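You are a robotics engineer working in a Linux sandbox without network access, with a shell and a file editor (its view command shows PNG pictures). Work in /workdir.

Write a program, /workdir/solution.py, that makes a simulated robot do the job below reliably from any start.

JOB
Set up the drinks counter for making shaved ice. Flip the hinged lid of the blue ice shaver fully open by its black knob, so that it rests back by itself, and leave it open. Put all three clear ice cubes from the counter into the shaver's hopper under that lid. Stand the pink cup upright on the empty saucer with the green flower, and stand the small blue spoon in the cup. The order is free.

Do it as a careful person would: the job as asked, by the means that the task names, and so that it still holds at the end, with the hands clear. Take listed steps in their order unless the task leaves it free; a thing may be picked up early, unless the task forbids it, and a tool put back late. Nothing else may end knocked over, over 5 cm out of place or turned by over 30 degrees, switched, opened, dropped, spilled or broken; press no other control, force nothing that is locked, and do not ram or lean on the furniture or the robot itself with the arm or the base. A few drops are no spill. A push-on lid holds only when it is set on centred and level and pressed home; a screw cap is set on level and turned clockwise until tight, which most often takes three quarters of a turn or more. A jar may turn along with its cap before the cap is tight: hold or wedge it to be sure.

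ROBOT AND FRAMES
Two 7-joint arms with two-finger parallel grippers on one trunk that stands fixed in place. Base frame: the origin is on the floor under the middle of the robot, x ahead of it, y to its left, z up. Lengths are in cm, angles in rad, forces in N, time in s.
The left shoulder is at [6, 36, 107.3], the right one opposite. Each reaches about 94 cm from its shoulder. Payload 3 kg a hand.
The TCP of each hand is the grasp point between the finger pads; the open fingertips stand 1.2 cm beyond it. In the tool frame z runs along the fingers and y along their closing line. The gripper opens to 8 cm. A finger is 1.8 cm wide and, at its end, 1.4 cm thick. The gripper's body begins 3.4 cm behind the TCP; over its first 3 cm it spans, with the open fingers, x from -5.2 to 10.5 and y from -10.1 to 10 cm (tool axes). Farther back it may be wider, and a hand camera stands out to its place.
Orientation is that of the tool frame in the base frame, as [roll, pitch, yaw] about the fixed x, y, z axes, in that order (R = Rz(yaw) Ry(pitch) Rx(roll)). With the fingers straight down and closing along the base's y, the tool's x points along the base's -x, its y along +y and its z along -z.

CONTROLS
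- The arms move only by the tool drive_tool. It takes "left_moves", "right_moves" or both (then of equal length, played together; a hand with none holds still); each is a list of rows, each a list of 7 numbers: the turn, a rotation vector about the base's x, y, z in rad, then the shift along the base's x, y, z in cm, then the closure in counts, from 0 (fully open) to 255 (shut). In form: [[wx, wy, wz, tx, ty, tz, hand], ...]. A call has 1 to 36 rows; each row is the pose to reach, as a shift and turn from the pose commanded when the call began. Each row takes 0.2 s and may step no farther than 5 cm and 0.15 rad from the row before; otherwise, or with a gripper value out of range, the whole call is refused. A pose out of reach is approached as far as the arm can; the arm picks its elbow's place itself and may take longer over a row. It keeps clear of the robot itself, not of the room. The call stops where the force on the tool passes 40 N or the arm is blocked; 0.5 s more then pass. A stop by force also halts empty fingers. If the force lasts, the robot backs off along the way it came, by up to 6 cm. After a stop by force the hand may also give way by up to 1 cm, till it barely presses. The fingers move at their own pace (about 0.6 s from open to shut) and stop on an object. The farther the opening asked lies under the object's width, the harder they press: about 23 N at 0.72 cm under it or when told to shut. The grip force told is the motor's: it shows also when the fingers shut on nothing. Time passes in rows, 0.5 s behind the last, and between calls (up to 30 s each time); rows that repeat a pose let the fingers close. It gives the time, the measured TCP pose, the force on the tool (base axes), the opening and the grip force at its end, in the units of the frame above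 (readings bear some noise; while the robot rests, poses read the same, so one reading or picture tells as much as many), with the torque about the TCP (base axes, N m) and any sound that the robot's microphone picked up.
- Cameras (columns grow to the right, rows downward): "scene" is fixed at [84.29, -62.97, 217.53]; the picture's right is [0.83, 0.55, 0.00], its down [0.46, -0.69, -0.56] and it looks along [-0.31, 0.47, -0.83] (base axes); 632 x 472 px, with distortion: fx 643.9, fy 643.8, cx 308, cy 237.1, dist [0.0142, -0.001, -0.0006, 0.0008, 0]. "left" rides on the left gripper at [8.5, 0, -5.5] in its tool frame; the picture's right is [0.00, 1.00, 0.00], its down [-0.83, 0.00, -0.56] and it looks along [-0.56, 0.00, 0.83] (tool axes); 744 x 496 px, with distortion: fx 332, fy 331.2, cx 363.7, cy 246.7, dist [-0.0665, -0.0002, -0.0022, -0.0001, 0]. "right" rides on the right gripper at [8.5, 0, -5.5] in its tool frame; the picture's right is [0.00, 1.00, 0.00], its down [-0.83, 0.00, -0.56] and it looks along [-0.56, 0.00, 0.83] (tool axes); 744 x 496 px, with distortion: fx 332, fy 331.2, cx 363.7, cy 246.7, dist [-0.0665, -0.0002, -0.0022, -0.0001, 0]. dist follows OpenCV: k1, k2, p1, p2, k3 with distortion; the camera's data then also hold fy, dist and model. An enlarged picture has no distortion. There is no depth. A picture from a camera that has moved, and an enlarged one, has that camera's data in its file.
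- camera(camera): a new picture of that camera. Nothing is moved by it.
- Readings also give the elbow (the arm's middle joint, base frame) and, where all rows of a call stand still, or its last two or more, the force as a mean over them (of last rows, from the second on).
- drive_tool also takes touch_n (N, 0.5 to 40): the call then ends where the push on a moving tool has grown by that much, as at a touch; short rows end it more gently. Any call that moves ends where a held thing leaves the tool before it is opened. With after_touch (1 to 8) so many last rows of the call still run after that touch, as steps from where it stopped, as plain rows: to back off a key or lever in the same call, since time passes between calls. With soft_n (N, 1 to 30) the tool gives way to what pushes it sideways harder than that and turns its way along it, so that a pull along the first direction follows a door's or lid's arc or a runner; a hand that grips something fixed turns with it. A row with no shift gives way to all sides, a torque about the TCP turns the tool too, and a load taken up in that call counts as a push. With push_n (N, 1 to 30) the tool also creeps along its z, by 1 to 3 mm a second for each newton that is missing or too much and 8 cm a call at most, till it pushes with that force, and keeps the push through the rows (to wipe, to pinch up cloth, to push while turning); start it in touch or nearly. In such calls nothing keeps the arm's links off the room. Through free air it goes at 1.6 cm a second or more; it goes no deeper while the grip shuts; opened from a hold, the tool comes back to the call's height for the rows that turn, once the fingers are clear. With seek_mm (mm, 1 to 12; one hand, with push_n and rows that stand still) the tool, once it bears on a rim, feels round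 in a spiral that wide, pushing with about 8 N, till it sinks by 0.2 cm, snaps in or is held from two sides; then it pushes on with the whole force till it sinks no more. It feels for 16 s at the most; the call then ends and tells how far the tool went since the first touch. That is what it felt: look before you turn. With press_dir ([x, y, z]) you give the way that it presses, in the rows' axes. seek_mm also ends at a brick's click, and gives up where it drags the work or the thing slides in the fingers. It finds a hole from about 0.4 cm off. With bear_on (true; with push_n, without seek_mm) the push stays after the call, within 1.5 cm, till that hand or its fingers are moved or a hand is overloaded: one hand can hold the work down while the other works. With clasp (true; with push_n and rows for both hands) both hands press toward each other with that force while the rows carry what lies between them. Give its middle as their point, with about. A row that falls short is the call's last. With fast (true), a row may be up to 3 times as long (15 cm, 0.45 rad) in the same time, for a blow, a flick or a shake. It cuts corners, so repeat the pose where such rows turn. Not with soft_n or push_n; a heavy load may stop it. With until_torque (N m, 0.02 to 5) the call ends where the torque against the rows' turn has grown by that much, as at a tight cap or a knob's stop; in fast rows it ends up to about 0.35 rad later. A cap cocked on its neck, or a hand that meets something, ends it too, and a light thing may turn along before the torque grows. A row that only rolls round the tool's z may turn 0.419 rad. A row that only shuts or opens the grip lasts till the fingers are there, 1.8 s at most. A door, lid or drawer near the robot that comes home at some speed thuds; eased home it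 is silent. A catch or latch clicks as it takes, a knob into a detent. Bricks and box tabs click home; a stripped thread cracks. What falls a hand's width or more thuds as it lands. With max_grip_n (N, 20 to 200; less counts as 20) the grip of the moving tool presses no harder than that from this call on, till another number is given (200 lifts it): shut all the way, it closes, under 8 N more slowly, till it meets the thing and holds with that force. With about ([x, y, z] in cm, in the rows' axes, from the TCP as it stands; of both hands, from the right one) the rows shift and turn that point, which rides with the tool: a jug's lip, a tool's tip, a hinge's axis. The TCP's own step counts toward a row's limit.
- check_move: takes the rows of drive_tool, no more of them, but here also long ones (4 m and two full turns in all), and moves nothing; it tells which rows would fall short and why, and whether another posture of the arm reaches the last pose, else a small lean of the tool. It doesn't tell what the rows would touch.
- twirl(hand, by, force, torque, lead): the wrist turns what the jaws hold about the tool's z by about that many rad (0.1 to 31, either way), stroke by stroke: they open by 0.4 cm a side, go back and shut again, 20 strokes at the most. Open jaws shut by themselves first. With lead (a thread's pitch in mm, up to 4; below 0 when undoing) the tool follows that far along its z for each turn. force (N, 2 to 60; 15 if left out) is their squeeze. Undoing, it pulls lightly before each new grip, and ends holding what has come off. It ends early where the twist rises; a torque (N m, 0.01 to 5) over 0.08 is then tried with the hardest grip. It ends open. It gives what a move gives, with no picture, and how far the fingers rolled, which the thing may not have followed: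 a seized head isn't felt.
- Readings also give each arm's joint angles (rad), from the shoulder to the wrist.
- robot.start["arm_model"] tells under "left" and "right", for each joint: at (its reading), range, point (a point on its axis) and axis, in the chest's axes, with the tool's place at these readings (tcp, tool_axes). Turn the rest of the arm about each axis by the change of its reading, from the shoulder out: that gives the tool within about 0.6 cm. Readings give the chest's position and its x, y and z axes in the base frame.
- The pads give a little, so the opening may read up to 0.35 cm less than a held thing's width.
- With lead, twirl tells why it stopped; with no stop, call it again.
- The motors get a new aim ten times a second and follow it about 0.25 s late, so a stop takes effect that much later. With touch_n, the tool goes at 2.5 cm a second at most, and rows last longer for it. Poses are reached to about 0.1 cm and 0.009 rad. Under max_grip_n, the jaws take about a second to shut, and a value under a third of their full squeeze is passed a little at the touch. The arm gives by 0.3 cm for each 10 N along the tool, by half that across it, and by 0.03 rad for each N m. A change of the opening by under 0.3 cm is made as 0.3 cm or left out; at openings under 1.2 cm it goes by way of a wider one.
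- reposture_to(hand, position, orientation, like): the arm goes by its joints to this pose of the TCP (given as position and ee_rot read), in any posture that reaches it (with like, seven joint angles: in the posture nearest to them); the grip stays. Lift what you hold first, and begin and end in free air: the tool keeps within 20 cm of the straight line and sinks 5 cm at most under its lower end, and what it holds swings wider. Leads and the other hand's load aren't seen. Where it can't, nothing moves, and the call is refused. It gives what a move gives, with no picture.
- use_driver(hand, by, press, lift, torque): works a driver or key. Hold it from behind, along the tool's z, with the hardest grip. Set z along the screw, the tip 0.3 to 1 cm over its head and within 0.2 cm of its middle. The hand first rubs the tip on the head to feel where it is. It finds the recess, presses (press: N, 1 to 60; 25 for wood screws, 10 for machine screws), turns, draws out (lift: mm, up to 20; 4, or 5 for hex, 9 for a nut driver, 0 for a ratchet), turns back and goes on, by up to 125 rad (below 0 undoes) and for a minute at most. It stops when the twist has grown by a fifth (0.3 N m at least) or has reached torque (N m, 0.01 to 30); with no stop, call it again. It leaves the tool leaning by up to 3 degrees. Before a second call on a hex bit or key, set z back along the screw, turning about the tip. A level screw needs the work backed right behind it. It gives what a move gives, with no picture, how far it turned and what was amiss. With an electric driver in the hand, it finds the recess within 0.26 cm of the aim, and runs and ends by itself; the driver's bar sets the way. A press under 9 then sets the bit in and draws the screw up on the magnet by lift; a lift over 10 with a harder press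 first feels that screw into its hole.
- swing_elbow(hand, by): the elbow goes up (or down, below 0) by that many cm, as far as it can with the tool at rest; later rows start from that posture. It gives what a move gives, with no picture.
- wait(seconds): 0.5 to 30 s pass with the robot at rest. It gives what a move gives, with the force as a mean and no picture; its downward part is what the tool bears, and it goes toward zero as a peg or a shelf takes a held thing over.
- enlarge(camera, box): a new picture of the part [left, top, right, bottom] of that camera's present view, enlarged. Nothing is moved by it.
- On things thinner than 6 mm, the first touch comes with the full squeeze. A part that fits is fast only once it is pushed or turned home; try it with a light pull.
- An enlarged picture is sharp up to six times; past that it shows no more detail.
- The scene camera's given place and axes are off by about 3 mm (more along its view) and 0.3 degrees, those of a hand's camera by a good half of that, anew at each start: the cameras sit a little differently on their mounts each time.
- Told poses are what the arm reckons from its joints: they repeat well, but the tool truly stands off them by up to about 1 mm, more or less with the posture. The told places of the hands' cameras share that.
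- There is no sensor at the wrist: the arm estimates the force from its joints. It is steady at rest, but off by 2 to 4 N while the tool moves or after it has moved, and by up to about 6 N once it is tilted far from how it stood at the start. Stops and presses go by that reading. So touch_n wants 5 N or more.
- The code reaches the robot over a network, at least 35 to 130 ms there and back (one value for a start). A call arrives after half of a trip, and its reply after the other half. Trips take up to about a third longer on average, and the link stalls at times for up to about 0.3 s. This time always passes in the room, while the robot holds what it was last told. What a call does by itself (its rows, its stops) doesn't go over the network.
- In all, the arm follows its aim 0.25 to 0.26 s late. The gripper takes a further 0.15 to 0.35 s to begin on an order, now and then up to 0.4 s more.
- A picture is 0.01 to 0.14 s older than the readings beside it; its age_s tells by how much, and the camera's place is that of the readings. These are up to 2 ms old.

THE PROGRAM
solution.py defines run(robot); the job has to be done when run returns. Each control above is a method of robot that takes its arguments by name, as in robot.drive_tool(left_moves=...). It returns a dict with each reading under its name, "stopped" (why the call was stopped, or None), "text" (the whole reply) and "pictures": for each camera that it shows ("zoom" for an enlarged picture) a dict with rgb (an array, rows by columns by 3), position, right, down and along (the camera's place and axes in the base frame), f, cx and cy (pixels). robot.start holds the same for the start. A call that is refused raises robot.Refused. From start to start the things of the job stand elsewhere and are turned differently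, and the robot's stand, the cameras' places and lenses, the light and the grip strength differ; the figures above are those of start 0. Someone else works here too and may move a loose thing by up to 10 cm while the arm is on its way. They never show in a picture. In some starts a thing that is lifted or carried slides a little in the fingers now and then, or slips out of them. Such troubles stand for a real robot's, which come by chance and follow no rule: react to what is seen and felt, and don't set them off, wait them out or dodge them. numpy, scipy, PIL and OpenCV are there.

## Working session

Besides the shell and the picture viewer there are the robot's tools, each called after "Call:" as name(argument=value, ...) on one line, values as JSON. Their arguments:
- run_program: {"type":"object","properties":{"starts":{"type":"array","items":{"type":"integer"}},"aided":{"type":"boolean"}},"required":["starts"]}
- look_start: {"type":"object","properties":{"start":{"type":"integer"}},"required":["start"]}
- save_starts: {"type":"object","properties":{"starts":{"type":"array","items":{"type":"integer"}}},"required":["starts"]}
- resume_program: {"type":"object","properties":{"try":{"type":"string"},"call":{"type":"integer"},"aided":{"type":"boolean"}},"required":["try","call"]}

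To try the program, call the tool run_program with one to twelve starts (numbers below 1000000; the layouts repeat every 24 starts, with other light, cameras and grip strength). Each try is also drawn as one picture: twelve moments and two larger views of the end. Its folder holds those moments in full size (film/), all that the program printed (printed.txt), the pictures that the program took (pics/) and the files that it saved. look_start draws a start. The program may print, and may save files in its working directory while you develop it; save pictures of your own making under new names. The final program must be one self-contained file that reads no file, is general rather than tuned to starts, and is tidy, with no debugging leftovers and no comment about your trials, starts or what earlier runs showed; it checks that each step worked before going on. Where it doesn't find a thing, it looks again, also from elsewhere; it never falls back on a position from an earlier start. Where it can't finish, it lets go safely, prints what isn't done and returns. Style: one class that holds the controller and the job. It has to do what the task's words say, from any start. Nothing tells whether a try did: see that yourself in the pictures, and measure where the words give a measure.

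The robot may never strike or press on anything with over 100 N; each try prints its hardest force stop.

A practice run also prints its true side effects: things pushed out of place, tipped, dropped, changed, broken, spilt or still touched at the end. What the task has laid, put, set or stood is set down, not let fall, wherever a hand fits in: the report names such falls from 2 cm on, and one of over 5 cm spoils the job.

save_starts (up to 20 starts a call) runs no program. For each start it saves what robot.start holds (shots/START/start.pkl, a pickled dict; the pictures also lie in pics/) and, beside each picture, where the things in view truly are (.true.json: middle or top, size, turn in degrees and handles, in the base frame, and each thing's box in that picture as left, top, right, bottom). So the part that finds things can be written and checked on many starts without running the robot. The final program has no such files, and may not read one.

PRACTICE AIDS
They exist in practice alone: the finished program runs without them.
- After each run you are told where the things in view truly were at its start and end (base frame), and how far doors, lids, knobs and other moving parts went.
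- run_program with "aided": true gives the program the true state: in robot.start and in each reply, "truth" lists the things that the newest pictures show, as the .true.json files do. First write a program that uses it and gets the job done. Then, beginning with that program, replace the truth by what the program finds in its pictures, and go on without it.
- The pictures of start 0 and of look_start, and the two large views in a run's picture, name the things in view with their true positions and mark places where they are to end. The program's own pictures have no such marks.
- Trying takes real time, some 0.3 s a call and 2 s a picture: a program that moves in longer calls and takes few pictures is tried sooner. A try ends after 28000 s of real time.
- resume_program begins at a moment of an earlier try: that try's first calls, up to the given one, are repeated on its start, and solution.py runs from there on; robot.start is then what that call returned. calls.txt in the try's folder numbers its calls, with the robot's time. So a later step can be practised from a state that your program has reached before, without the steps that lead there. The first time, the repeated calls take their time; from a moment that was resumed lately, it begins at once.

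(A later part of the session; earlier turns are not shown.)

View /workdir/runs/027_start165/film.png

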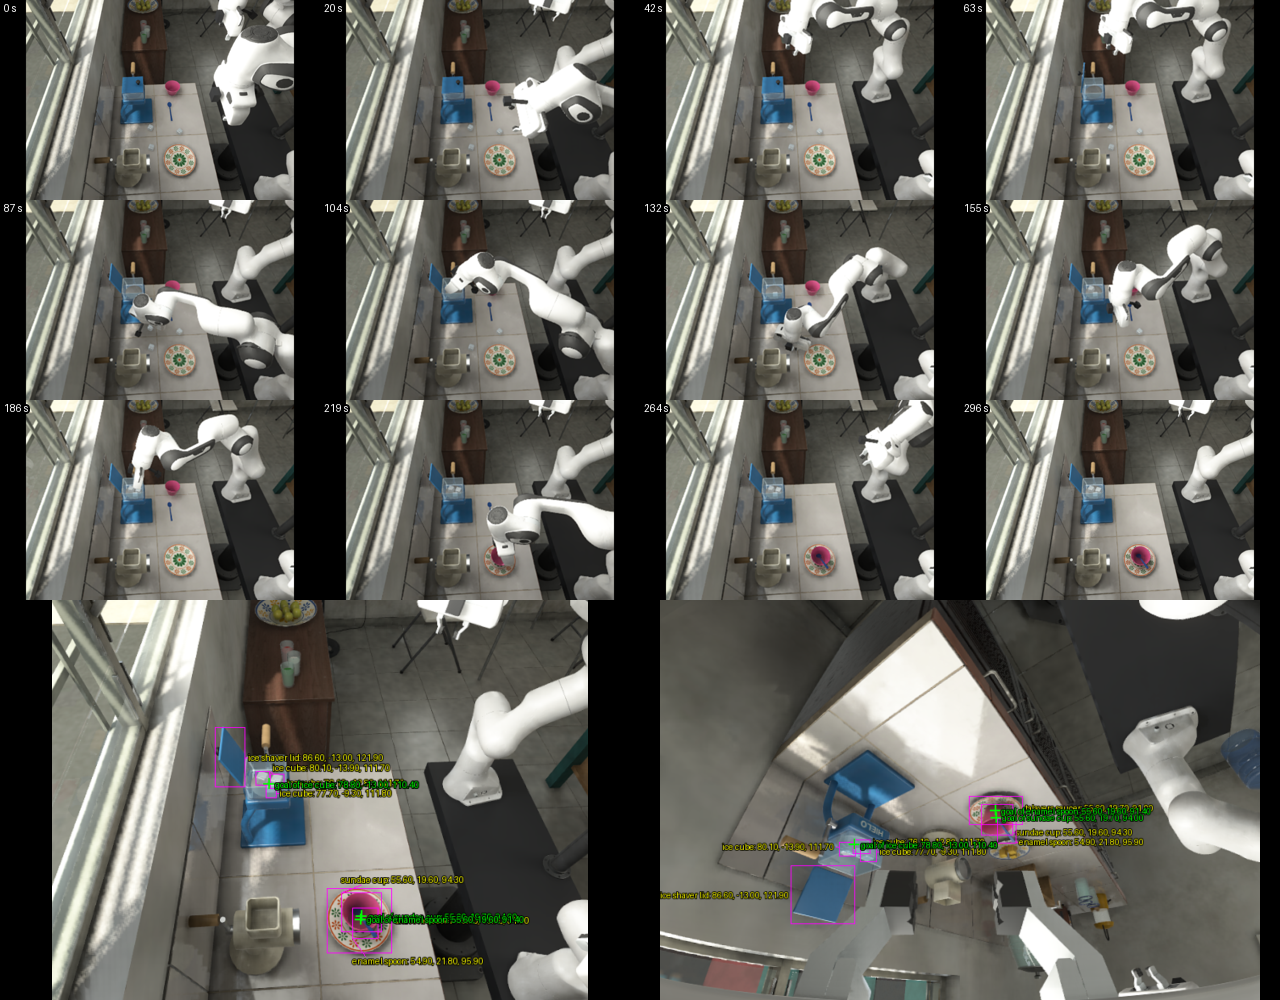

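```bash
cd /workdir && cat src/p4_job.py
```

```text
    # ---------------------------------------------------------------- taking and setting down

    def take(self, name, plan_grasp, widths, shape, feel_counter=False):
        """Goes to a thing, looks where it is now, grips it and lifts it. Gives the hand that holds it.

        plan_grasp gives a plan with the thing's frame, the grasp in it, the opening and where the fingers close.
        """
        plan = plan_grasp()
        for _ in range(5):
            hand, _, _ = self.begin(plan, plan and plan["opening"])
            moved = self.look_again(hand, name, plan["frame"])
            seen_from, plan = self.aim[hand][0], plan_grasp()
            if plan and plan["hand"] == hand and moved < 2 and np.linalg.norm(plan["positions"][0] - seen_from) < 6:
                break
        else:
            raise RuntimeError("the %s does not stay where it was seen" % name)
        hand, positions, axes = self.begin(plan, plan["opening"])
        grasp = plan["closes"]
        if feel_counter:
            self.move(hand, positions[1:grasp], axes[1:grasp], 1.5, touch_n=8)
            self.glide(hand, positions[grasp] - 0.5 * UP, axes[grasp], 0.2, touch_n=5)
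            touched = self.pose(hand)[0][2] - positions[grasp][2]
            if touched > 0.3:
                raise RuntimeError("the fingers landed on something above the counter")
            self.move(hand, positions[grasp] + (touched + 0.06) * UP, axes[grasp])
        else:
            self.move(hand, positions[1:grasp + 1], axes[1:grasp + 1], 1.5, touch_n=8)
        if not widths[0] < self.grip(hand, 0.0) < widths[1]:
            self.empty_places += [plan["frame"][0]] if self.width(hand) < 0.1 else []
            self.grip(hand, plan["opening"])
            self.glide(hand, positions[grasp::-1], axes[grasp::-1], 1.5)
            raise RuntimeError("the fingers did not close on the %s" % name)
        self.load[hand] = dict(name=name, shape=shape, widths=widths, grasp=plan["grasp"], first_grasp=plan["grasp"])
        if name == "cube":
            self.cubes = [cube for cube in self.cubes if cube is not plan["frame"]]
        else:
            setattr(self, name, None)
        self.carry(hand, positions[grasp + 1:plan["lifted"] + 1], axes[grasp + 1:plan["lifted"] + 1], 1.5)
        return hand

    def held_frame(self, hand):
        """Where the held thing is; a grasp is the tool's pose in the thing's frame."""
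        return compose(self.pose(hand), inverse(self.load[hand]["grasp"]))

    def check_hold(self, hand):
        load = self.load[hand]
        if load and not load["widths"][0] < self.width(hand) < load["widths"][1]:
            self.load[hand] = None
            raise RuntimeError("the %s slipped out of the fingers" % load["name"])

    def carry(self, hand, positions, axes, pace, **options):
        try:
            self.move(hand, positions, axes, pace, **options)
        finally:
            self.check_hold(hand)

    def begin_loaded(self, hand, plan):
        try:
            return self.begin(plan)
        finally:
            self.check_hold(hand)

    def let_go(self, hand, opening):
        """Opens the fingers and gives the frame in which the thing was left."""
        frame = self.held_frame(hand)
        self.grip(hand, opening)
        self.load[hand] = None
        return frame

    def carry_keys(self, frame, grasp, spot, swing, bend, height):
        """Key poses of the tool that lift a thing, carry it round a bend and stand it level on a spot."""
        final = turn(UP, swing) @ levelled(frame[1])
        start, end = (np.where(UP > 0, COUNTER + height[:, None], p) for p in (frame[0], spot))
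        start[:, 2] = np.maximum(start[:, 2], frame[0][2])
        middle = (start + end) / 2 - bend[:, None] * AHEAD
        middle[:, 0], middle[:, 2] = np.maximum(middle[:, 0], self.front + 5), start[:, 2]
        halfway = turn(UP, swing / 2) @ levelled(frame[1])
        keys = [frame, (start, frame[1]), (middle, halfway), (end, final), (spot, final)]
        return [compose(key, grasp) for key in keys]

    def bring_over(self, hand, spots, spot_cost, without=()):
        """Carries the held thing until it hangs level over one of the spots. Gives the pose that sets it down.

        The thing stays low and level on the way, unless the arm has to change its posture to get there.
        If there is no way for it as it was seen to hang, the hand goes by how it was gripped.
        """
        load, frame = self.load[hand], self.held_frame(hand)
        lowest = -np.min(load["shape"][:, 2] - load["shape"][:, 3])
        heights = np.array([3.2, 5.0, 9.0, 15.0]) + lowest
        which, swing, bend, height = combinations(range(len(spots)), np.arange(-180, 180, 10), [0, 8, 16], heights)
        which = which.astype(int)
        keys = self.carry_keys(frame, load["grasp"], spots[which], swing, bend, height)
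        cost = spot_cost[which] + 0.004 * np.abs(swing) + 0.04 * bend + 0.2 * np.abs(height - heights[1])
        if load["name"] == "spoon":
            cost += 4 * np.maximum(0.7 - (turn(UP, swing) @ frame[1])[:, 0, 0], 0)
        clearance = {"balls": self.tool_balls(hand, 3.0), "solids": self.solids(without), "floor": COUNTER - 0.5}
        plan = self.choose([hand], stroke(keys, [2, 10, 10, 3]), cost, from_here=True, **clearance)
        if plan:
            corners = [2, 12, 22] if np.linalg.norm(plan["positions"][22] - plan["positions"][2]) < 3 else slice(2, 23)
            self.carry(hand, plan["positions"][corners], plan["axes"][corners], 3.6)
        else:
            usable = (bend == 0) & (height > heights[0])
            positions, axes = stroke(keys[3:], [3])
            plan = self.choose([hand], (positions[usable], axes[usable]), cost[usable], **clearance)
            if plan is None and load["grasp"] is not load["first_grasp"]:
                load["grasp"] = load["first_grasp"]
                return self.bring_over(hand, spots, spot_cost, without)
            self.begin_loaded(hand, plan)
        return plan["positions"][-1], plan["axes"][-1]

    def set_down(self, hand, position, axes, opening):
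        """Lowers the held thing until it is felt to stand, lets go and draws back. Gives its frame."""
        self.carry(hand, position + 1.5 * UP, axes, 1.5, touch_n=8)
        self.glide(hand, position - 0.6 * UP, axes, 0.3, touch_n=5)
        self.check_hold(hand)
        frame = self.let_go(hand, opening)
        self.glide(hand, self.aim[hand][0] - 5.5 * unit(axes[:, 2] - 0.5 * UP), axes, 1.5)
        return frame

    def put_aside(self, hand, near):
        """Stands the held thing on a free part of the counter, as near to the given place as may be.

        A spoon is laid with its bowl away from the robot, where its handle is easiest to take.
        """
        load = self.load[hand]
        x, y = combinations(self.front + np.arange(9, 36, 3), np.arange(self.end + 9, 40, 3))
        spots = np.c_[x, y, np.full(len(x), COUNTER - np.min(load["shape"][:, 2] - load["shape"][:, 3]))]
        size = np.linalg.norm(load["shape"][:, :2], axis=1).max()
        room = gaps(spots[:, None], size, self.solids(), cap=9.0)
        cost = np.where(room > 2, 0.1 * np.linalg.norm(spots[:, :2] - near[:2], axis=1) - 0.3 * room, np.inf)
        best = np.argsort(cost)[:6]
        position, axes = self.bring_over(hand, spots[best], cost[best])
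        at, turned = self.set_down(hand, position, axes, self.width(hand) + 2)
        frame = np.r_[at[:2], spots[0, 2]], levelled(turned)
        if load["name"] == "cube":
            self.cubes.append(frame)
        else:
            setattr(self, load["name"], frame)

    # ---------------------------------------------------------------- the lid

    def lid_is_open(self):
        """The pictures need to show this only roughly once the lid has been felt on its stop."""
        return self.lid >= LID_OPEN - (8.0 if self.lid_felt_home else 3.5)

    def open_lid(self):
        """Swings the lid open by its knob. What the arm cannot follow of the arc, the fingertips finish."""
        self.inspect_shaver()
        if self.lid < LID_STAYS - 8:
            self.swing_lid()
            self.inspect_shaver()
        if LID_STAYS - 8 <= self.lid and not self.lid_is_open():
            self.press_lid_back()
            self.inspect_shaver()
        if not self.lid_is_open():
            raise RuntimeError("the lid stands at only %.0f degrees" % self.lid)

    def plan_swing(self):
        """A stroke that pinches the knob and swings the lid back as far as the arm can follow.

        The round knob pivots between the fingers, so the hand need not turn as far as the lid.
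        """
        count, draw = 12000, self.random.uniform
        last = np.minimum(draw(LID_STAYS, LID_OPEN + 14, count), LID_OPEN + 3)
        bearing, flip = draw(-30, 100, count), 180.0 * self.random.integers(2, size=count)
        first_lean, last_lean = draw(0, 55, count), draw(55, 115, count)
        share = np.linspace(0, 1, 15)
        angles = self.lid + (last[:, None] - self.lid) * share
        lean = first_lean[:, None] + (last_lean - first_lean)[:, None] * share
        in_lid = turn(UP, bearing)[:, None] @ turn(LEFT, -lean) @ turn(UP, flip)[:, None] @ FINGERS_DOWN
        positions, axes = compose(self.lid_frame(angles), (KNOB + 0.15 * UP - 0.3 * in_lid[..., 2], in_lid))
        way_in = stroke([(positions[:, 0] - 5 * axes[:, 0, :, 2], axes[:, 0]), (positions[:, 0], axes[:, 0])], [3])
        away = (positions[:, -1] - draw(3, 9, (count, 1)) * axes[:, -1, :, 2]
                + draw(0, 3, (count, 1)) * self.lid_frame(last)[1][..., 2])
        nod = turn(axes[:, -1, :, 1], draw(-25, 25, count))
        way_out = stroke([(positions[:, -1], axes[:, -1]), (away, nod @ axes[:, -1])], [4])
        path = tuple(np.concatenate([a[:, :-1], b, c[:, 1:]], 1) for a, b, c in zip(way_in, (positions, axes), way_out))
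        lid = np.pad(angles, ((0, 0), (3, 4)), "edge")
        cost = 0.12 * (LID_OPEN + 3 - last) + 1.0 * (last < LID_OPEN + 3) + 0.004 * np.abs(bearing) + 0.3 * (flip > 0)
        balls = hand_balls(KNOB_WIDTH + 1.5)
        ends = gaps(placed(placed(balls[:, :3], *compose(inverse(self.lid_frame(last)), (away, path[1][:, -1]))),
                           *self.shaver), balls[:, 3], [self.lid_plate(0.0)])
        keep = ends > 1.2
        balls[:, 3] += 0.25
        plan = self.choose(HANDS, (path[0][keep], path[1][keep]), cost[keep], balls, self.solids(without=["lid"]),
                           margin=0.2, lid=lid[keep])
        return plan and dict(plan, last=last[keep][plan["index"]])

    def swing_lid(self):
        """Pinches the knob lightly, takes it round the hinge and lets go."""
        plan = self.plan_swing()
        hand, positions, axes = self.begin(plan, KNOB_WIDTH + 1.8)
        positions, axes = self.follow_shaver(hand, positions, axes)
        self.move(hand, positions[1:4], axes[1:4], 1.7, touch_n=8)
        if self.grip(hand, KNOB_WIDTH - 0.4) < KNOB_WIDTH - 0.25:
            raise RuntimeError("the fingers did not close on the knob")
        self.move(hand, positions[4:16], axes[4:16], 1.5)
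        self.glide(hand, positions[16:18], axes[16:18], 1.0, touch_n=8)
        self.lid = min(plan["last"], LID_OPEN)
        self.grip(hand, KNOB_WIDTH + 1.5)
        if not self.glide(hand, positions[18:], axes[18:], 1.5):
            self.back_off(hand)

    def plan_press(self):
        """A stroke that lays the shut fingertips against the lid and eases it back onto its stop."""
        radius, across, pitch, bearing, roll = combinations(
            [7.5, 9.0], [-2, 0, 2], [35, 50, 65, 80], [-35, -15, 0, 15, 35], [-90, -45, 0, 45, 90, 180])
        axes = self.shaver[1] @ turn(UP, bearing) @ turn(LEFT, -pitch) @ turn(UP, roll) @ FINGERS_DOWN
        angles = np.linspace(self.lid - 22, LID_OPEN + 3, 8)
        origins, frames = self.lid_frame(angles)
        normals = frames[:, :, 2]
        balls = hand_balls(0.0)
        foremost = np.einsum("nij,pj,mi->nmp", axes, balls[balls[:, 2] > 1, :3], normals).max(-1)
        touch = np.c_[HINGE[0] - radius, across, np.full(len(radius), 26.05)]
        positions = origins + apply(frames, touch[:, None]) - (foremost[..., None] + 0.001) * normals
        path = positions, np.repeat(axes[:, None], len(angles), 1)
        cost = 0.01 * np.abs(pitch - 65) + 0.1 * np.abs(across) + 0.003 * np.abs(roll)
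        return self.choose(HANDS, path, cost, balls, self.solids(without=["lid"]),
                           lid=np.tile(np.maximum(angles, self.lid), (len(cost), 1)))

    def press_lid_back(self):
        hand, positions, axes = self.begin(self.plan_press(), 0.0)
        self.glide(hand, positions[1:], axes[1:], 0.8, touch_n=6)
        self.lid, self.lid_felt_home = LID_OPEN, np.linalg.norm(self.pose(hand)[0] - positions[-1]) < 1.0
        self.move(hand, positions[0], axes[0], 2.0)

    # ---------------------------------------------------------------- the ice

    def ice_is_loaded(self):
        return self.loaded >= CUBES and not self.cubes

    def load_ice(self):
        """Puts one more cube into the hopper. A hand that cannot reach deep into it passes the cube to the other."""
        if self.lid < LID_OPEN - 10:
            raise RuntimeError("the lid is not open")
        if not self.cubes:
            raise RuntimeError("an ice cube was not found")
        level = np.array([0.0, 0.0, 0.55]), turn(LEFT, -15.0) @ FINGERS_DOWN
        trial = {hand: self.plan_release(hand, level, 4.0) for hand in HANDS}
        good = [hand for hand in HANDS if trial[hand] and trial[hand]["fall"] < 2]
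        good = good or [hand for hand in HANDS if trial[hand]]
        hand = self.take("cube", lambda: self.plan_cube_grasp(good) or self.plan_cube_grasp(HANDS), (2.2, 3.2),
                         as_balls(cube_corners()))
        for _ in range(3):
            plan = self.plan_release(hand, self.load[hand]["grasp"], 4.5)
            if hand not in good and (plan is None or plan["fall"] > 2.3):
                return self.put_aside(hand, self.shaver[0] - 22 * AHEAD + 8 * LEFT)
            positions, axes = self.follow_shaver(*self.begin_loaded(hand, plan))
            self.carry(hand, positions[1], axes[1], 1.5, touch_n=8)
            self.glide(hand, positions[-1], axes[-1], 1.0, touch_n=6)
            self.check_hold(hand)
            self.hopper_spots.append(self.held_frame(hand)[0])
            height = placed(cube_corners(), *self.held_frame(hand))[:, 2].min() - COUNTER - HOPPER_FLOOR
            if height < max(3.4, plan["fall"] + 0.4):
                self.release_cube(hand)
                return self.move(hand, positions[0], axes[0], 1.5)
            self.carry(hand, positions[0], axes[0], 1.5)
        raise RuntimeError("the cube did not get down into the hopper")

    def release_cube(self, hand):
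        """Opens the fingers as far as the hopper allows, then feels just above whether the cube has left them."""
        at, axes = self.aim[hand]
< truncated lines 264-270 >
...3, 1.9):
            self.move(hand, at + 2.6 * UP, axes, 1.0)
            if self.grip(hand, 1.5) < 2.0:
                return
            self.glide(hand, at, axes, 1.0, touch_n=6)
            self.grip(hand, opening + more)
        raise RuntimeError("the cube stays between the fingers")

    def plan_cube_grasp(self, hands):
        """The best grasp on any cube that lies about: across two faces, leaning as need be.

        In tight places the fingers open less, or the hand stands aside and the fingers draw the cube in.
        """
        for opening, shifts in ((5.0, [0]), (4.1, [0]), (OPEN, [-1.9, 1.9])):
            face, twist, pitch, roll, steep, shift = combinations(
                [0, 90, 180, 270], [0, -14, 14], np.arange(-50, 51, 10), [0, -12, 12], [0, 1], shifts)
            flush = turn(UP, face) @ turn(LEFT, pitch) @ FINGERS_DOWN
            in_cube = turn(UP, face + twist) @ turn(AHEAD, roll) @ turn(LEFT, pitch) @ FINGERS_DOWN
            cost = (pitch / 40) ** 2 + np.abs(twist) / 10 + np.abs(roll) / 7 + 0.2 * steep
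            back = 0.55 + 0.0035 * np.abs(pitch)[:, None]
            plans = []
            for cube in self.cubes:
                at, axes = compose(cube, (shift[:, None] * in_cube[..., 1] - back * in_cube[..., 2], in_cube))
                above = at + 7.5 * unit(steep[:, None] * 1.5 * UP - axes[..., 2])
                others = [box(-CUBE_HALF, CUBE_HALF, *c) for c in self.cubes if c is not cube]
                plan = self.choose(hands, stroke([(above, axes), (at, axes)], [4]), cost, hand_balls(opening),
                                   self.solids(without=["cubes"]) + others, floor=COUNTER + 0.15)
                if plan:
                    i = plan["index"]
                    there_and_back = {key: np.r_[plan[key], plan[key][-2::-1]] for key in ("positions", "axes")}
                    plans.append(dict(plan, frame=cube, grasp=(-back[i] * flush[i, :, 2], flush[i]), opening=opening,
                                      closes=4, lifted=8, **there_and_back))
                    if plan["cost"] < 2.5 and cube is self.cubes[0]:
                        break
            if plans:
                best = min(plans, key=lambda plan: plan["cost"])
                self.cubes.sort(key=lambda cube: cube is not best["frame"])
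                return best
        return None

    def plan_release(self, hand, grasp, most_fall):
        """A stroke that lowers a held cube as deep into the hopper as the hand will go, filling it from the back."""
        count, draw = 1500, self.random.uniform
        bearing, flip = draw(-55, 55, count), 180.0 * (draw(0, 1, count) < 0.3)
        lean = turn(AHEAD, draw(-5, 5, count)) @ turn(LEFT, -draw(-8, 38, count))
        axes = self.shaver[1] @ turn(UP, bearing) @ lean @ turn(UP, flip) @ FINGERS_DOWN
        cube_at, cube_axes = inverse(grasp)
        corners = placed(cube_corners(), cube_at, cube_axes)
        balls = np.r_[hand_balls(2 * CUBE_HALF[0] + 0.6), as_balls(corners, -0.1)]
        spot = draw(-3.1, 3.1, (count, 1)) * heading(bearing) + draw(-0.8, 0.8, (count, 1)) * heading(bearing + 90)
        lowest = self.shaver[0] + spot @ self.shaver[1].T - apply(axes, cube_at)
        lowest[:, 2] = COUNTER + HOPPER_FLOOR - placed(corners, np.zeros(3), axes)[..., 2].min(1)
        falls = np.arange(most_fall, 0.4, -0.25)
        points = placed(balls[:, :3], lowest[:, None] + falls[:, None] * UP, axes[:, None])
        clear = np.logical_and.accumulate(gaps(points, balls[:, 3], self.solids(), cap=1.0) > 0.37, axis=1)
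        fall = falls[np.maximum(clear.sum(1) - 1, 0)]
        low = lowest + fall[:, None] * UP
        middle = low + apply(axes, cube_at)
        crowd = sum(np.maximum(3.2 - np.linalg.norm((middle - other)[:, :2], axis=1), 0) for other in self.hopper_spots)
        tipped = 1 - np.abs((axes @ cube_axes)[:, 2]).max(1)
        depth = {0: -0.6, 1: 0.3}.get(self.loaded, 0) * spot[:, 0]
        cost = 0.3 * fall + 4 * np.maximum(fall - 1.8, 0) + 1.5 * crowd + 3 * tipped + depth
        keep = np.flatnonzero(clear[:, 0])
        if not len(keep):
            return None
        path = stroke([(lowest[keep] + 8.5 * UP, axes[keep]), (low[keep], axes[keep])], [6])
        plan = self.choose([hand], path, cost[keep], balls, self.solids())
        return plan and dict(plan, fall=fall[keep[plan["index"]]])

    # ---------------------------------------------------------------- the cup

    def cup_is_set(self):
        return (self.cup is not None and self.saucer is not None and self.cup[1][2, 2] > 0.98
                and np.linalg.norm(self.cup[0][:2] - self.saucer[:2]) < 1.5)

    def plan_cup_grasp(self):
        """A pinch of the cup's wall from which the cup can be carried to the saucer."""
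        slope = np.degrees(np.arctan2(CUP_RIM - CUP_FOOT, CUP_HEIGHT))
        bearing, flip, pitch, swing, bend, height = combinations(np.arange(0, 360, 20), [0, 180], [0, -25, 25],
                                                                 np.arange(-120, 121, 30), [0, 8, 16], [3.2, 6])
        wall = turn(UP, bearing) @ turn(AHEAD, -slope)
        grasp = (apply(wall, -1.6 * UP) + apply(turn(UP, bearing), np.array([0, CUP_RIM - 0.15, CUP_HEIGHT])),
                 wall @ turn(LEFT, pitch) @ turn(UP, flip) @ FINGERS_DOWN)
        keys = self.carry_keys(self.cup, grasp, self.saucer + SAUCER_WELL * UP, swing, bend, height)
        at, axes = keys[0]
        path = stroke([(at + 7 * compose(self.cup, (at, wall))[1][..., 2], axes)] + keys, [3, 2, 10, 10, 3])
        cost = np.abs(pitch) / 25 + 0.004 * np.abs(swing) + 0.04 * bend
        rim = np.r_[circle(CUP_RIM, CUP_HEIGHT, 12), circle(CUP_FOOT, 0, 8)]
        solids = self.solids(without=["cup", "saucer"])
        carried = placed(rim, *compose(path, inverse((grasp[0][:, None], grasp[1][:, None]))))[:, 5:]
        cost = np.where(gaps(carried, 0.0, solids, cap=1.0).min(1) > 0.5, cost, cost + 50)
        plan = self.choose(HANDS, path, cost, hand_balls(3.0), solids)
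        return plan and dict(plan, frame=self.cup, grasp=(grasp[0][plan["index"]], grasp[1][plan["index"]]),
                             opening=3.0, closes=3, lifted=5)

    def set_cup(self):
        """Carries the cup over the saucer, looks at both, sets it down and checks how it stands."""
        if self.cup is None or self.saucer is None:
            raise RuntimeError("the %s was not found" % ("saucer" if self.cup else "cup"))
        shape = as_balls(np.r_[circle(CUP_RIM, CUP_HEIGHT, 16), circle(4.1, 3.3, 12), circle(CUP_FOOT, 0, 12)])
        hand = self.take("cup", self.plan_cup_grasp, (0.1, 1.2), shape)
        if self.spoon and not self.spoon_lies_flat():
            self.spoon = None
        for _ in range(4):
            aimed_at = self.saucer
            position, axes = self.bring_over(hand, (aimed_at + SAUCER_WELL * UP)[None], np.zeros(1), without=["saucer"])
            self.look_at_cup_and_saucer(hand)
            if np.linalg.norm(self.saucer - aimed_at) < 1 and self.held_frame(hand)[1][2, 2] > 0.95:
                break
        else:
            raise RuntimeError("the saucer does not stay where it was seen")
        upright = self.saucer + SAUCER_WELL * UP, levelled(self.held_frame(hand)[1])
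        position, axes = compose(upright, self.load[hand]["grasp"])
        self.carry(hand, np.r_[position[:2], self.aim[hand][0][2]], axes, 1.0)
        self.cup = self.set_down(hand, position, axes, 3.0)
        self.inspect_cup()
        if not self.cup_is_set():
            raise RuntimeError("the cup does not stand in the middle of the saucer")

    # ---------------------------------------------------------------- the spoon

    def spoon_lies_flat(self):
        return abs(self.spoon[1][2, 0]) < 0.5

    def spoon_is_in_cup(self):
        return (self.spoon is not None and self.cup is not None and not self.spoon_lies_flat()
                and np.linalg.norm(self.spoon[0][:2] - self.cup[0][:2]) < CUP_RIM)

    def plan_stand(self, hand, grasp):
        """A stroke that lowers the held spoon, bowl first, to just above where it will lean in the cup."""
        bearing, slope, roll, rise = combinations(np.arange(0, 360, 15), [45, 53], [0, -20, 20], [1, 0])
        axes = turn(UP, bearing) @ turn(LEFT, slope) @ turn(AHEAD, roll)
        outward = (2.2 - 0.11 * (slope - 45))[:, None] * heading(bearing)
        frames = [(self.cup[0] + (CUP_FLOOR + lift) * UP + share * outward - SPOON_HALF * axes[..., 0], axes)
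                  for share, lift in ((0.45, 8.5), (0.8, 2), (1, 0.3))]
        keys = [compose(frame, grasp) for frame in frames]
        at, turned = keys[-1]
        path = stroke(keys + [(at + 6 * unit(rise[:, None] * UP - turned[..., 2]), turned)], [3, 2, 3])
        swept = placed(SPOON_BALLS[:, :3], *stroke(frames, [3, 2]))
        room = gaps(swept, SPOON_BALLS[:, 3], self.solids(without=["cup", "saucer"]))
        cost = (slope - 45) / 8 + np.abs(roll) / 25 + 0.1 * rise + 50 * (room.min(1) < 0.5)
        plan = self.choose([hand], path, cost, hand_balls(2.6), self.solids(without=["spoon"]))
        return plan if plan and plan["cost"] < 50 else None

    def plan_spoon_grasp(self):
        """A pinch of the spoon's handle, if possible one with which it can then be stood in the cup."""
        along, lean, flip = combinations([-3.5, -4.8], [0, 12, 25, 38, -15, -30, -45], [0, 180])
        in_spoon = turn(LEFT, -lean) @ turn(UP, flip) @ FINGERS_DOWN
        tips = placed(np.array([[-0.9, 0, 1.2], [0.9, 0, 1.2]]), np.zeros(3), in_spoon)
        grasp = np.c_[along - tips[..., 0].mean(1), np.zeros(len(tips)), -0.2 - tips[..., 2].min(1)], in_spoon
        at, axes = compose(self.spoon, grasp)
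        keys = at + 8 * unit(UP - axes[..., 2]), at + 1.2 * UP, at, at + 4 * UP
        path = stroke([(key, axes) for key in keys], [3, 1, 2])
        plans = []
        for hand, i in itertools.product(HANDS, range(len(lean))):
            cost = np.array([abs(lean[i] - 8) / 25 + 0.3 * (along[0] - along[i])])
            plan = self.choose([hand], (path[0][i:i + 1], path[1][i:i + 1]), cost, hand_balls(2.8),
                               self.solids(without=["spoon"]), floor=COUNTER - 0.3)
            if plan:
                plans.append(dict(plan, frame=self.spoon, grasp=(grasp[0][i], grasp[1][i]), opening=2.8,
                                  closes=4, lifted=6))
        plans.sort(key=lambda plan: plan["cost"])
        stands = ((plan, self.plan_stand(plan["hand"], plan["grasp"])) for plan in plans)
        fitting = list(itertools.islice(((plan["cost"] + stand["cost"], plan) for plan, stand in stands if stand), 5))
        return min(fitting, key=lambda pair: pair[0])[1] if fitting else next(iter(plans), None)

    def stand_spoon(self):
        """Brings the spoon over the cup, looks at both, leans it in and checks how it stands."""
        if not self.cup_is_set():
            raise RuntimeError("the cup is not on the saucer")
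        if self.spoon is None:
            self.inspect_cup()
            if self.spoon_is_in_cup():
                return
            raise RuntimeError("the spoon was not found")
        hand = self.take("spoon", self.plan_spoon_grasp, (0.3, 1.4), SPOON_BALLS, feel_counter=True)
        for tolerance in (0.7, 0.7, 1.0, 1.5, 1.5):
            plan = self.plan_stand(hand, self.load[hand]["grasp"])
            if plan is None:
                return self.put_aside(hand, np.array([self.front + 15, 0.0]))
            _, positions, axes = self.begin_loaded(hand, plan)
            if self.look_at_spoon_and_cup(hand) > tolerance:
                continue
            self.glide(hand, positions[1:6], axes[1:6], 1.2, touch_n=6)
            self.check_hold(hand)
            tip = placed(SPOON_HALF * AHEAD[None], *self.held_frame(hand))[0]
            if tip[2] < self.cup[0][2] + 2.5:
                break
            self.carry(hand, positions[0], axes[0], 1.5)
        else:
            raise RuntimeError("the spoon did not get down into the cup")
        self.spoon = self.let_go(hand, 2.6)
        self.move(hand, positions[6:], axes[6:], 1.5)
        self.inspect_cup()
        if not self.spoon_is_in_cup():
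            raise RuntimeError("the spoon does not stand in the cup")

    # ---------------------------------------------------------------- the job

    def parts(self):
        """The parts of the job: what each is called, whether it holds now, and the step that works on it."""
        return [("the lid is fully open", self.lid_is_open(), self.open_lid),
                ("all ice cubes are in the hopper", self.ice_is_loaded(), self.load_ice),
                ("the cup stands on the saucer", self.cup_is_set(), self.set_cup),
                ("the spoon stands in the cup", self.spoon_is_in_cup(), self.stand_spoon)]

    def attempt(self, step):
        """Runs a step; after a setback, frees the hands. Tells whether the step went through."""
        try:
            step()
            return True
        except (RuntimeError, self.robot.Refused) as setback:
            print("Setback: %s." % setback)
        for hand in HANDS:
            try:
                self.free(hand)
            except (RuntimeError, self.robot.Refused) as setback:
                print("Setback while freeing the %s hand: %s." % (hand, setback))
        return False

    def free(self, hand):
        """Sets down what the hand holds and takes it out into the open."""
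        with contextlib.suppress(RuntimeError):
            self.check_hold(hand)
        if self.load[hand] is None and self.reading[hand + "_grip_force"] > 3:
            self.grip(hand, min(OPEN, self.width(hand) + 1.5))
        self.back_off(hand)
        if self.load[hand] is not None:
            self.put_aside(hand, self.held_frame(hand)[0])

    def clear_hands(self):
        for hand in HANDS:
            self.free(hand)
            self.park(hand)

    def work(self):
        """Works on the open parts in turn, looking round anew after each setback, until all hold or are given up."""
        setbacks, checked = [0] * len(self.parts()), False
        for _ in range(40):
            open_parts = [(setbacks[i] // 2, i, step) for i, (_, done, step) in enumerate(self.parts())
                          if not done and setbacks[i] < 8]
            if open_parts:
                _, i, step = min(open_parts)
                checked = False
                if not self.attempt(step):
                    setbacks[i] += 1
                    self.attempt(self.survey)
            elif checked:
                return
            else:
                checked = self.attempt(self.final_look) or self.attempt(self.survey)

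    def run(self):
        self.first_survey()
        if any(self.attempt(self.survey) for _ in range(4)):
            self.work()
        self.attempt(self.clear_hands)
        for name, done, _ in self.parts():
            print(("Done: %s." if done else "NOT DONE: %s.") % name)


def run(robot):
    ShavedIceSetup(robot).run()
```

```bash
cd /workdir && sed -n 258,280p src/p4_job.py; ls runs/027_start165 runs/027_start165/pics | head -80; cat runs/027_start165/calls.txt | cut -c1-220 | sed -n 25,110p
```

```text
        raise RuntimeError("the cube did not get down into the hopper")

    def release_cube(self, hand):
        """Opens the fingers as far as the hopper allows, then feels just above whether the cube has left them."""
        at, axes = self.aim[hand]
        openings = np.arange(self.width(hand) + 0.6, 4.6, 0.15)
        balls = np.array([hand_balls(opening) for opening in openings])
        room = gaps(placed(balls[..., :3], at, axes), balls[..., 3], self.solids())
        opening = np.max(openings, initial=openings[0], where=room > 0.15)
        self.let_go(hand, opening)
        self.loaded += 1
        for more in (0.7, 1.3, 1.9):
            self.move(hand, at + 2.6 * UP, axes, 1.0)
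            if self.grip(hand, 1.5) < 2.0:
                return
            self.glide(hand, at, axes, 1.0, touch_n=6)
            self.grip(hand, opening + more)
        raise RuntimeError("the cube stays between the fingers")

    def plan_cube_grasp(self, hands):
        """The best grasp on any cube that lies about: across two faces, leaning as need be.

        In tight places the fingers open less, or the hand stands aside and the fingers draw the cube in.
runs/027_start165:
calls.txt
film
film.png
pics
printed.txt
solution.py

runs/027_start165/pics:
000_left.json
000_left.png
000_right.json
000_right.png
000_scene.json
000_scene.png
007_right.json
007_right.png
009_right.json
009_right.png
013_left.json
013_left.png
015_left.json
015_left.png
016_scene.json
016_scene.png
020_right.json
020_right.png
021_zoom.json
021_zoom.png
025_right.json
025_right.png
026_zoom.json
026_zoom.png
037_right.json
037_right.png
038_zoom.json
038_zoom.png
045_right.json
045_right.png
046_zoom.json
046_zoom.png
053_left.json
053_left.png
063_left.json
063_left.png
064_zoom.json
064_zoom.png
082_right.json
082_right.png
092_right.json
092_right.png
093_zoom.json
093_zoom.png
106_right.json
106_right.png
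115_right.json
115_right.png
116_zoom.json
116_zoom.png
128_right.json
128_right.png
135_right.json
135_right.png
136_zoom.json
136_zoom.png
146_left.json
146_left.png
149_left.json
149_left.png
159_left.json
159_left.png
160_zoom.json
160_zoom.png
166_left.json
166_left.png
169_right.json
169_right.png
170_zoom.json
170_zoom.png
173_right.json
25 56.3 s drive_tool
26 58.6 s drive_tool
27 62.6 s reposture_to
28 62.8 s camera
29 63.0 s enlarge
30 65.1 s drive_tool
31 67.4 s reposture_to
32 71.8 s drive_tool
33 73.5 s drive_tool
34 76.0 s reposture_to
35 76.1 s camera
36 76.3 s enlarge
37 81.4 s reposture_to
38 82.6 s drive_tool
39 85.0 s reposture_to
40 87.0 s reposture_to
41 87.2 s camera
42 88.5 s drive_tool
43 92.2 s drive_tool
44 93.9 s drive_tool
45 96.2 s drive_tool
46 99.0 s reposture_to
47 101.0 s reposture_to
48 104.0 s reposture_to
49 104.1 s camera
50 104.3 s enlarge
51 105.5 s drive_tool
52 107.6 s drive_tool
53 108.6 s drive_tool
54 109.8 s drive_tool
55 111.0 s drive_tool
56 112.1 s drive_tool
57 116.2 s reposture_to
58 118.5 s reposture_to
59 120.0 s reposture_to
60 122.2 s drive_tool
61 124.6 s reposture_to
62 126.7 s reposture_to
63 126.8 s camera
64 128.1 s drive_tool
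65 131.7 s drive_tool
66 132.9 s drive_tool
67 135.2 s drive_tool
68 137.8 s reposture_to
69 138.8 s reposture_to
70 140.1 s reposture_to
71 140.2 s camera
72 140.4 s enlarge
73 141.8 s drive_tool
74 144.7 s drive_tool
75 145.9 s drive_tool
76 147.2 s drive_tool
77 148.4 s drive_tool
78 149.7 s drive_tool
79 152.1 s drive_tool
80 154.1 s reposture_to
81 155.4 s reposture_to
82 157.2 s reposture_to
83 157.3 s camera
84 159.4 s reposture_to
85 163.1 s drive_tool
86 165.0 s drive_tool
87 167.3 s drive_tool
88 169.8 s reposture_to
89 171.0 s reposture_to
90 172.4 s reposture_to
91 172.5 s camera
92 172.7 s enlarge
93 174.1 s drive_tool
94 177.1 s drive_tool
95 178.3 s drive_tool
96 179.5 s drive_tool
97 180.8 s drive_tool
98 182.1 s drive_tool
99 186.1 s drive_tool
100 187.4 s reposture_to
101 189.6 s reposture_to
102 189.7 s camera
103 193.1 s drive_tool
104 196.6 s drive_tool
105 197.8 s drive_tool
106 199.2 s drive_tool
107 204.2 s drive_tool
108 204.3 s camera
109 204.5 s enlarge
110 206.3 s drive_tool
```

```bash
cd /workdir && cat src/p0_head.py; cat src/aided.py; cat build.sh
```

```text
"""Sets up the drinks counter: opens the ice shaver, loads the ice, stands the cup and the spoon.

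Things are found by fitting their outlines to camera pictures. Each hand motion is picked from many
candidates by testing reach and clearance on a model of the arms and the counter. Lengths are in cm
and in the base frame; angles are in degrees unless they belong to joints or to rows.
"""
import contextlib
import itertools

import cv2
import numpy as np
from scipy import ndimage
from scipy.spatial import ConvexHull
from scipy.spatial.transform import Rotation

HANDS = ("left", "right")
SIDE = {"left": 1.0, "right": -1.0}
AHEAD, LEFT, UP = np.eye(3)
ASKEW = np.array([0.48, 0.6, 0.64])
FINGERS_DOWN = np.diag([-1.0, 1.0, -1.0])

# The robot: full opening, wrist geometry, hand camera in the tool frame, postures that seed the IK.
OPEN = 8.0
WRIST_BACK, WRIST_OFFSET, WRIST_REACH = 20.7, 8.8, 71.3
CAMERA_AT = np.array([8.5, 0.0, -5.5])
CAMERA_AXES = np.array([[0.0, -0.8265, -0.563], [1.0, 0.0, 0.0], [0.0, -0.563, 0.8265]])
REST_POSTURE = np.array([-0.35, -0.75, 0.0, 1.95, 0.0, 1.75, -0.9])
SEEDS = np.array([[-1.1, 0.5, 1.3, 1.7, -0.6, 1.2, 0.0], [-0.5, 0.3, 0.6, 1.7, -0.2, 1.2, 0.0],
                  [0.0, 0.2, 0.0, 1.7, 0.0, 1.2, 0.0], [0.5, 0.3, -0.6, 1.7, 0.2, 1.2, 0.0],
                  [1.1, 0.5, -1.3, 1.7, 0.6, 1.2, 0.0], [0.0, 0.2, 0.0, 1.7, 1.4, 1.5, 0.0],
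                  [0.0, 0.2, 0.0, 1.7, -1.4, 1.5, 0.0]])
# Balls round the forearm with all joints at zero: link, offset from the wrist (y inward), radius.
ARM_BALLS = np.array([[3, 8.2, 5, -38.4, 6.5], [3, 8.2, -5, -38.4, 6.5], [3, 2, 0, -32, 6.5],
                      [4, 0, 0, -26, 6.2], [4, 0, 0, -21, 6.2], [4, 0, 3, -16.5, 5.5],
                      [4, 0, 7.5, -13, 3.8], [4, 0, 8.5, -9.5, 3.6], [4, 0, 8.5, -5.5, 4.2],
                      [4, 0, 7.5, 0, 5.6], [4, 0, 3.5, 0, 5.5], [5, 0, -0.5, 0, 5.7],
                      [5, -4.4, 0, 0, 5.3]])

# The furniture and the things. The shaver's points are given from the middle of its foot.
COUNTER, COUNTER_DEPTH = 90.0, 57.5
HINGE = np.array([5.7, 0.0, 26.4])
KNOB = np.array([-3.0, 0.0, 28.55])
KNOB_WIDTH, LID_OPEN, LID_STAYS = 2.2, 110.0, 68.0
FOOT_HEIGHT, HOPPER_FLOOR, HOPPER_HALF = 1.4, 20.4, 4.8
CUBE_HALF = np.array([1.4, 1.4, 1.3])
CUBES = 3
CUP_HEIGHT, CUP_RIM, CUP_FOOT, CUP_FLOOR = 6.6, 4.9, 3.25, 0.4
SAUCER_RADIUS, SAUCER_HEIGHT, SAUCER_WELL = 8.5, 2.0, 1.0
SPOON_HALF = 7.0
SPOON_BALLS = np.array([[x, 0, 0.3, 0.5] for x in np.arange(-6.5, 6.6, 1.0)] + [[5, y, 0, 0.2] for y in (-1.2, 1.2)])


# -------------------------------------------------------------------- geometry

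def unit(vector):
    vector = np.asarray(vector, float)
    return vector / np.linalg.norm(vector, axis=-1, keepdims=True)


def turn(axis, degrees):
    """Rotation matrices about one or many unit axes by one or many angles."""
    vectors = np.asarray(axis, float) * np.radians(degrees)[..., None]
    return Rotation.from_rotvec(vectors.reshape(-1, 3)).as_matrix().reshape(vectors.shape + (3,))


def turn_between(start, end):
    """Rotation vectors, in base axes, that lead from one orientation to the other."""
    relative = end @ np.swapaxes(start, -1, -2)
    return Rotation.from_matrix(relative.reshape(-1, 3, 3)).as_rotvec().reshape(relative.shape[:-1])


def apply(rotations, vectors):
    return np.einsum("...ij,...j->...i", rotations, vectors)


def axes_along(z, x_hint):
    """Right-handed axes with the given z, and x as near to the hint as can be."""
    z = unit(z)
    y = unit(np.cross(z, x_hint))
    return np.stack([np.cross(y, z), y, np.broadcast_to(z, y.shape)], -1)


def heading(degrees):
    return turn(UP, degrees)[..., 0]


def combinations(*choices):
    """One array per list of choices; together they run through every combination."""
    return np.array(list(itertools.product(*choices)), float).T


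def stroke(poses, steps):
    """Fills in waypoints between key poses (position, axes), each of them one or a batch."""
    shape = np.broadcast_shapes(*[np.shape(p)[:-1] for p, _ in poses], *[r.shape[:-2] for _, r in poses])
    poses = [(np.broadcast_to(p, shape + (3,)), np.broadcast_to(r, shape + (3, 3))) for p, r in poses]
    points, axes = [poses[0][0]], [poses[0][1]]
    for (p0, r0), (p1, r1), count in zip(poses, poses[1:], steps):
        swing = turn_between(r0, r1)
        for share in np.arange(1, count + 1) / count:
            points.append(p0 + share * (p1 - p0))
            axes.append(turn(swing, np.degrees(share)) @ r0)
    return np.stack(points, -2), np.stack(axes, -3)


def box(low, high, origin=np.zeros(3), axes=np.eye(3)):
    """A solid is (centre, axes, half sizes, whether it is round about its z)."""
    low, high = np.array(low, float), np.array(high, float)
    return origin + axes @ (low + high) / 2, axes, (high - low) / 2, False


def rod(start, end, radius, origin=np.zeros(3), axes=np.eye(3)):
    start, end = origin + axes @ np.array(start, float), origin + axes @ np.array(end, float)
    length = np.linalg.norm(end - start)
    return (start + end) / 2, axes_along(end - start, ASKEW), np.array([radius, radius, length / 2]), True


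COUNTER_SOLID = box([0, -150, 0], [200, 150, COUNTER])


def gaps(points, radii, solids, cap=6.0):
    """Least distance, up to the cap, from each set of balls (..., n, 3) to the solids."""
    flat = np.ascontiguousarray(points.reshape(-1, 3).T, np.float32)
    low, high = flat.min(1), flat.max(1)
    within = cap + np.max(radii)
    nearest = np.full(flat.shape[1], within, np.float32)
    for centre, axes, half, is_round in solids:
        extent = np.abs(axes) @ half + within
        if np.any(centre - extent > high) or np.any(centre + extent < low):
            continue
        x, y, z = np.abs(axes.T.astype(np.float32) @ flat - (centre @ axes).astype(np.float32)[:, None])
        beyond = [np.sqrt(x * x + y * y) - float(half[0])] if is_round else [x - float(half[0]), y - float(half[1])]
        beyond.append(z - float(half[2]))
        outside = np.sqrt(sum(np.maximum(d, 0) ** 2 for d in beyond))
        np.minimum(nearest, outside + np.minimum(np.maximum.reduce(beyond), 0), out=nearest)
    return np.minimum((nearest.reshape(points.shape[:-1]) - radii).min(-1), cap)


def hand_balls(width):
    """Balls (x, y, z, radius) in the tool frame that trace the fingers, hand, camera and wrist."""
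    profile = [(0, 1.2), (1.4, 1.2), (0, 0.2), (1.75, 0.2), (0, -0.8), (2.1, -0.8), (2.4, -1.6), (2.7, -2.4)]
    balls = [(x, side * (width / 2 + y), z, 0) for side in (-1, 1) for y, z in profile for x in (-0.95, 0.95)]
    balls += [(x, y, -3.4, 0) for x in (-2.1, 0, 2.1) for y in np.linspace(-10.2, 10.2, 17)]
    balls += [(0, y, z, 2.6) for y in np.linspace(-8, 8, 7) for z in (-6.2, -9.4, -12.4)]
    balls += [(-5, y, z, 0.3) for y in (-1.7, 1.7) for z in (-4.4, -7.8)]
    balls += [(9.3, -1, -6.6, 2.1), (9.3, 1, -6.6, 2.1), (6.3, 0, -8, 1.2), (4, 0, -9, 1.2)]
    balls += [(0, 0, z, 5.0) for z in (-14, -17.5, -21.5, -25.5)]
    return np.array(balls)


def placed(points, positions, axes):
    """Points (n, 3) of a frame, in base coordinates, for one pose of that frame or a batch."""
    return points @ np.swapaxes(axes, -1, -2) + np.asarray(positions)[..., None, :]


def viewpoint(eye, target, picture_top):
    """The tool pose that puts the hand's camera at the eye, looking at the target."""
    axes = axes_along(target - eye, np.cross(target - eye, picture_top)) @ CAMERA_AXES.T
    return eye - axes @ CAMERA_AT, axes


def compose(frame, pose):
    """A pose (position, axes) that is given in a frame, in the coordinates that the frame is given in."""
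    return frame[0] + apply(frame[1], pose[0]), frame[1] @ pose[1]


def inverse(frame):
    back = np.swapaxes(frame[1], -1, -2)
    return -apply(back, frame[0]), back


def levelled(axes):
    """The axes, turned by the shortest way until their z points up."""
    lean = np.cross(axes[:, 2], UP) + 1e-9
    return turn(unit(lean), np.degrees(np.arccos(np.clip(axes[2, 2], -1, 1)))) @ axes


def circle(radius, height, count=24):
    return heading(np.arange(count) * 360 / count) * radius + height * UP


def cube_corners():
    return combinations(*[(-1, 1)] * 3).T * CUBE_HALF


def as_balls(points, radius=0.0):
    return np.c_[points, np.full(len(points), radius)]




import pickle, time, builtins, inspect
def print(*a):
    with open('log.txt','a') as f: builtins.print(*a,file=f)
    if str(a[0]).startswith(('NOT','Setb')): builtins.print(*a)
def f1(x,n=1): return str(np.round(np.array(x,float),n).tolist()).replace(' ','')
class Tap:
    def __init__(s,r): s.r=r; s.truth=r.start.get('truth',[]); s.T={}; s.take(r.start)
    def take(s,rep):
        s.truth=rep.get('truth',[]) or []
        for t in s.truth:
            if 'centre' not in t: continue
            if t['name']=='ice cube': s.T.setdefault('cubes',[]); s.T['cubes']=[k for k in s.T['cubes'] if np.linalg.norm(np.subtract(k['centre'],t['centre']))>1.5]+[t]
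            elif t['name']!='talavera saucer' or t['centre'][1]<40: s.T[t['name']]=t
        return rep
    def camera(s,**k): return s.take(s.r.camera(**k))
    def enlarge(s,**k): return s.take(s.r.enlarge(**k))
    def __getattr__(s,n): return getattr(s.r,n)
class Logged(ShavedIceSetup):
    """dev only: logs, never uses the truth"""
    n=0
    def as_view(self,picture,camera):
        v=super().as_view(picture,camera); names=[f.function for f in inspect.stack(0)[1:9]]
        tag=[x for x in names if x not in('shoot','shoot_with_both','<listcomp>','wrapped')][0]
        if tag!='first_survey':
            self.n+=1
            pickle.dump(dict(view={k:(x if k!='rgb' else cv2.imencode('.png',x)[1]) for k,x in picture.items()},truth=self.robot.truth,tag=tag,camera=camera,joints={h:self.joints(h) for h in HANDS},poses={h:self.pose(h) for h in HANDS},widths={h:self.width(h) for h in HANDS},load=dict(self.load),t=self.reading['t'],mount=self.mount,
                state={k:getattr(self,k) for k in('front','end','shaver','grater','saucer','cup','spoon','lid','cubes','loaded','empty_places')}),open('shot%03d_%s_%s.pkl'%(self.n,tag,camera),'wb'))
        return v
    def fit(self,views,name,*a,**k):
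        f,m=super().fit(views,name,*a,**k); self.merits=getattr(self,'merits',{}); self.merits.setdefault(name.replace('lying ','').split()[0],[]).append(m); return f,m
    def report(self,what,t0):
        T=self.robot.T; o='  %s t=%.0f cpu=%.1f'%(what,self.reading['t'],time.process_time()-t0); M=getattr(self,'merits',{}); self.merits={}
        def e(name,est,true):
            if name not in M: return ''
            return ' | %s %s m%s'%(name,'NONE' if est is None else f1(est) if true is None else 'e'+f1(np.array(est)-true),f1(sorted(M[name])[::-1][:2],2))
        g=lambda n,k='centre',d=0: np.array(T[n][k])-d if n in T else None
        o+=e('shaver',self.shaver and self.shaver[0],g('ice shaver lid','pivot',HINGE))+e('grater',self.grater and self.grater[0],g('ice shaver lid','pivot',HINGE-[4,38,0]))
        if what=='inspect_shaver': o+=' lid %.1f/%s'%(self.lid,T.get('ice shaver lid',{}).get('now'))
        H={l['name']:self.held_frame(h) for h,l in self.load.items() if l}; cup=H.get('cup',self.cup); spoon=H.get('spoon',self.spoon)
        o+=e('cup',cup and cup[0]+3.3*cup[1][:,2],g('sundae cup'))+e('saucer',self.saucer,g('talavera saucer',d=UP))+e('spoon',spoon and spoon[0],g('enamel spoon'))
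        if 'cube' in M:
            o+=' | cubes'
            for c in self.cubes: o+=' '+(f1(min((c[0]-k['centre'] for k in T['cubes']),key=np.linalg.norm)) if T.get('cubes') else f1(c[0]))
            o+=' m'+f1(sorted(M['cube'])[::-1][:7],2)
        if what=='survey': o+=' front %s end %s'%(self.front,self.end and round(self.end-self.shaver[0][1],1))
        print(o)
    def choose(self,*a,**k):
        t=time.process_time(); p=super().choose(*a,**k)
        if time.process_time()-t>6.0 or (p is None and inspect.stack(0)[1][3] not in('plan_spoon_grasp','plan_release','plan_cube_grasp','plan_stand')): print('   choose',inspect.stack(0)[1][3],a[0],len(a[2]),'%.1fs'%(time.process_time()-t),p and (p['hand'],round(float(p['cost']),2)))
        return p
    def plan_swing(self):
        p=super().plan_swing(); print('  swing to',p and round(p['last'])); return p
    def plan_release(self,*a):
        p=super().plan_release(*a); a[2]>4.2 and print('  release',a[0],p and p['fall']); return p
    def check_hold(self,hand):
        w=self.width(hand); l=self.load[hand]
        if not l: return
        if abs(w-l.get('w',9))>0.08: print('   width',l['name'],w,self.reading['t'])
        l['w']=w; super().check_hold(hand)
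    def let_go(self,hand,opening):
        print('   let go',self.load[hand]['name'],f1(self.held_frame(hand)[0]),round(opening,2),self.reading['t']); return super().let_go(hand,opening)
    def attempt(self,step):
        print('STEP',step.__name__,self.reading['t']); return super().attempt(step)
    def settle(self,hand,reply,position,axes):
        ok=super().settle(hand,reply,position,axes)
        extra=[l for l in reply['text'].split('\n') if l.startswith('heard')]
        if extra or not ok: print('   settle',reply['t'],hand,'touch' if 'as much as was asked' in str(reply['stopped']) else str(reply['stopped'])[:90],f1(position),f1(reply[hand+'_position']),f1(reply[hand+'_contact_force']),reply[hand+'_grip_width'],extra)
        return ok
def _wrap(name):
    def wrapped(self,*a,**k):
        t=time.process_time()
        try: return getattr(ShavedIceSetup,name)(self,*a,**k)
        finally: self.report(name,t)
    wrapped.__name__=name; setattr(Logged,name,wrapped)
for _n in('first_survey','survey','inspect_shaver','inspect_cup','follow_shaver','look_again','look_at_cup_and_saucer','look_at_spoon_and_cup'): _wrap(_n)
def _comb(self):
    t=time.process_time(); F=ShavedIceSetup.comb_for_cubes(self); print('  comb %.1f'%(time.process_time()-t),[(f1(f[0]),round(float(m),2)) for f,m in sorted(F,key=lambda p:-p[1])]); return F
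Logged.comb_for_cubes=_comb
def run(robot):
    Logged(Tap(robot)).run()
#!/bin/bash
cd /workdir/src; cat p0_head.py p1_vision.py p1b_looks.py p2_arm.py > /workdir/solution.py; cat p3a_find.py p3_look.py p4_job.py $@ >> /workdir/solution.py
```

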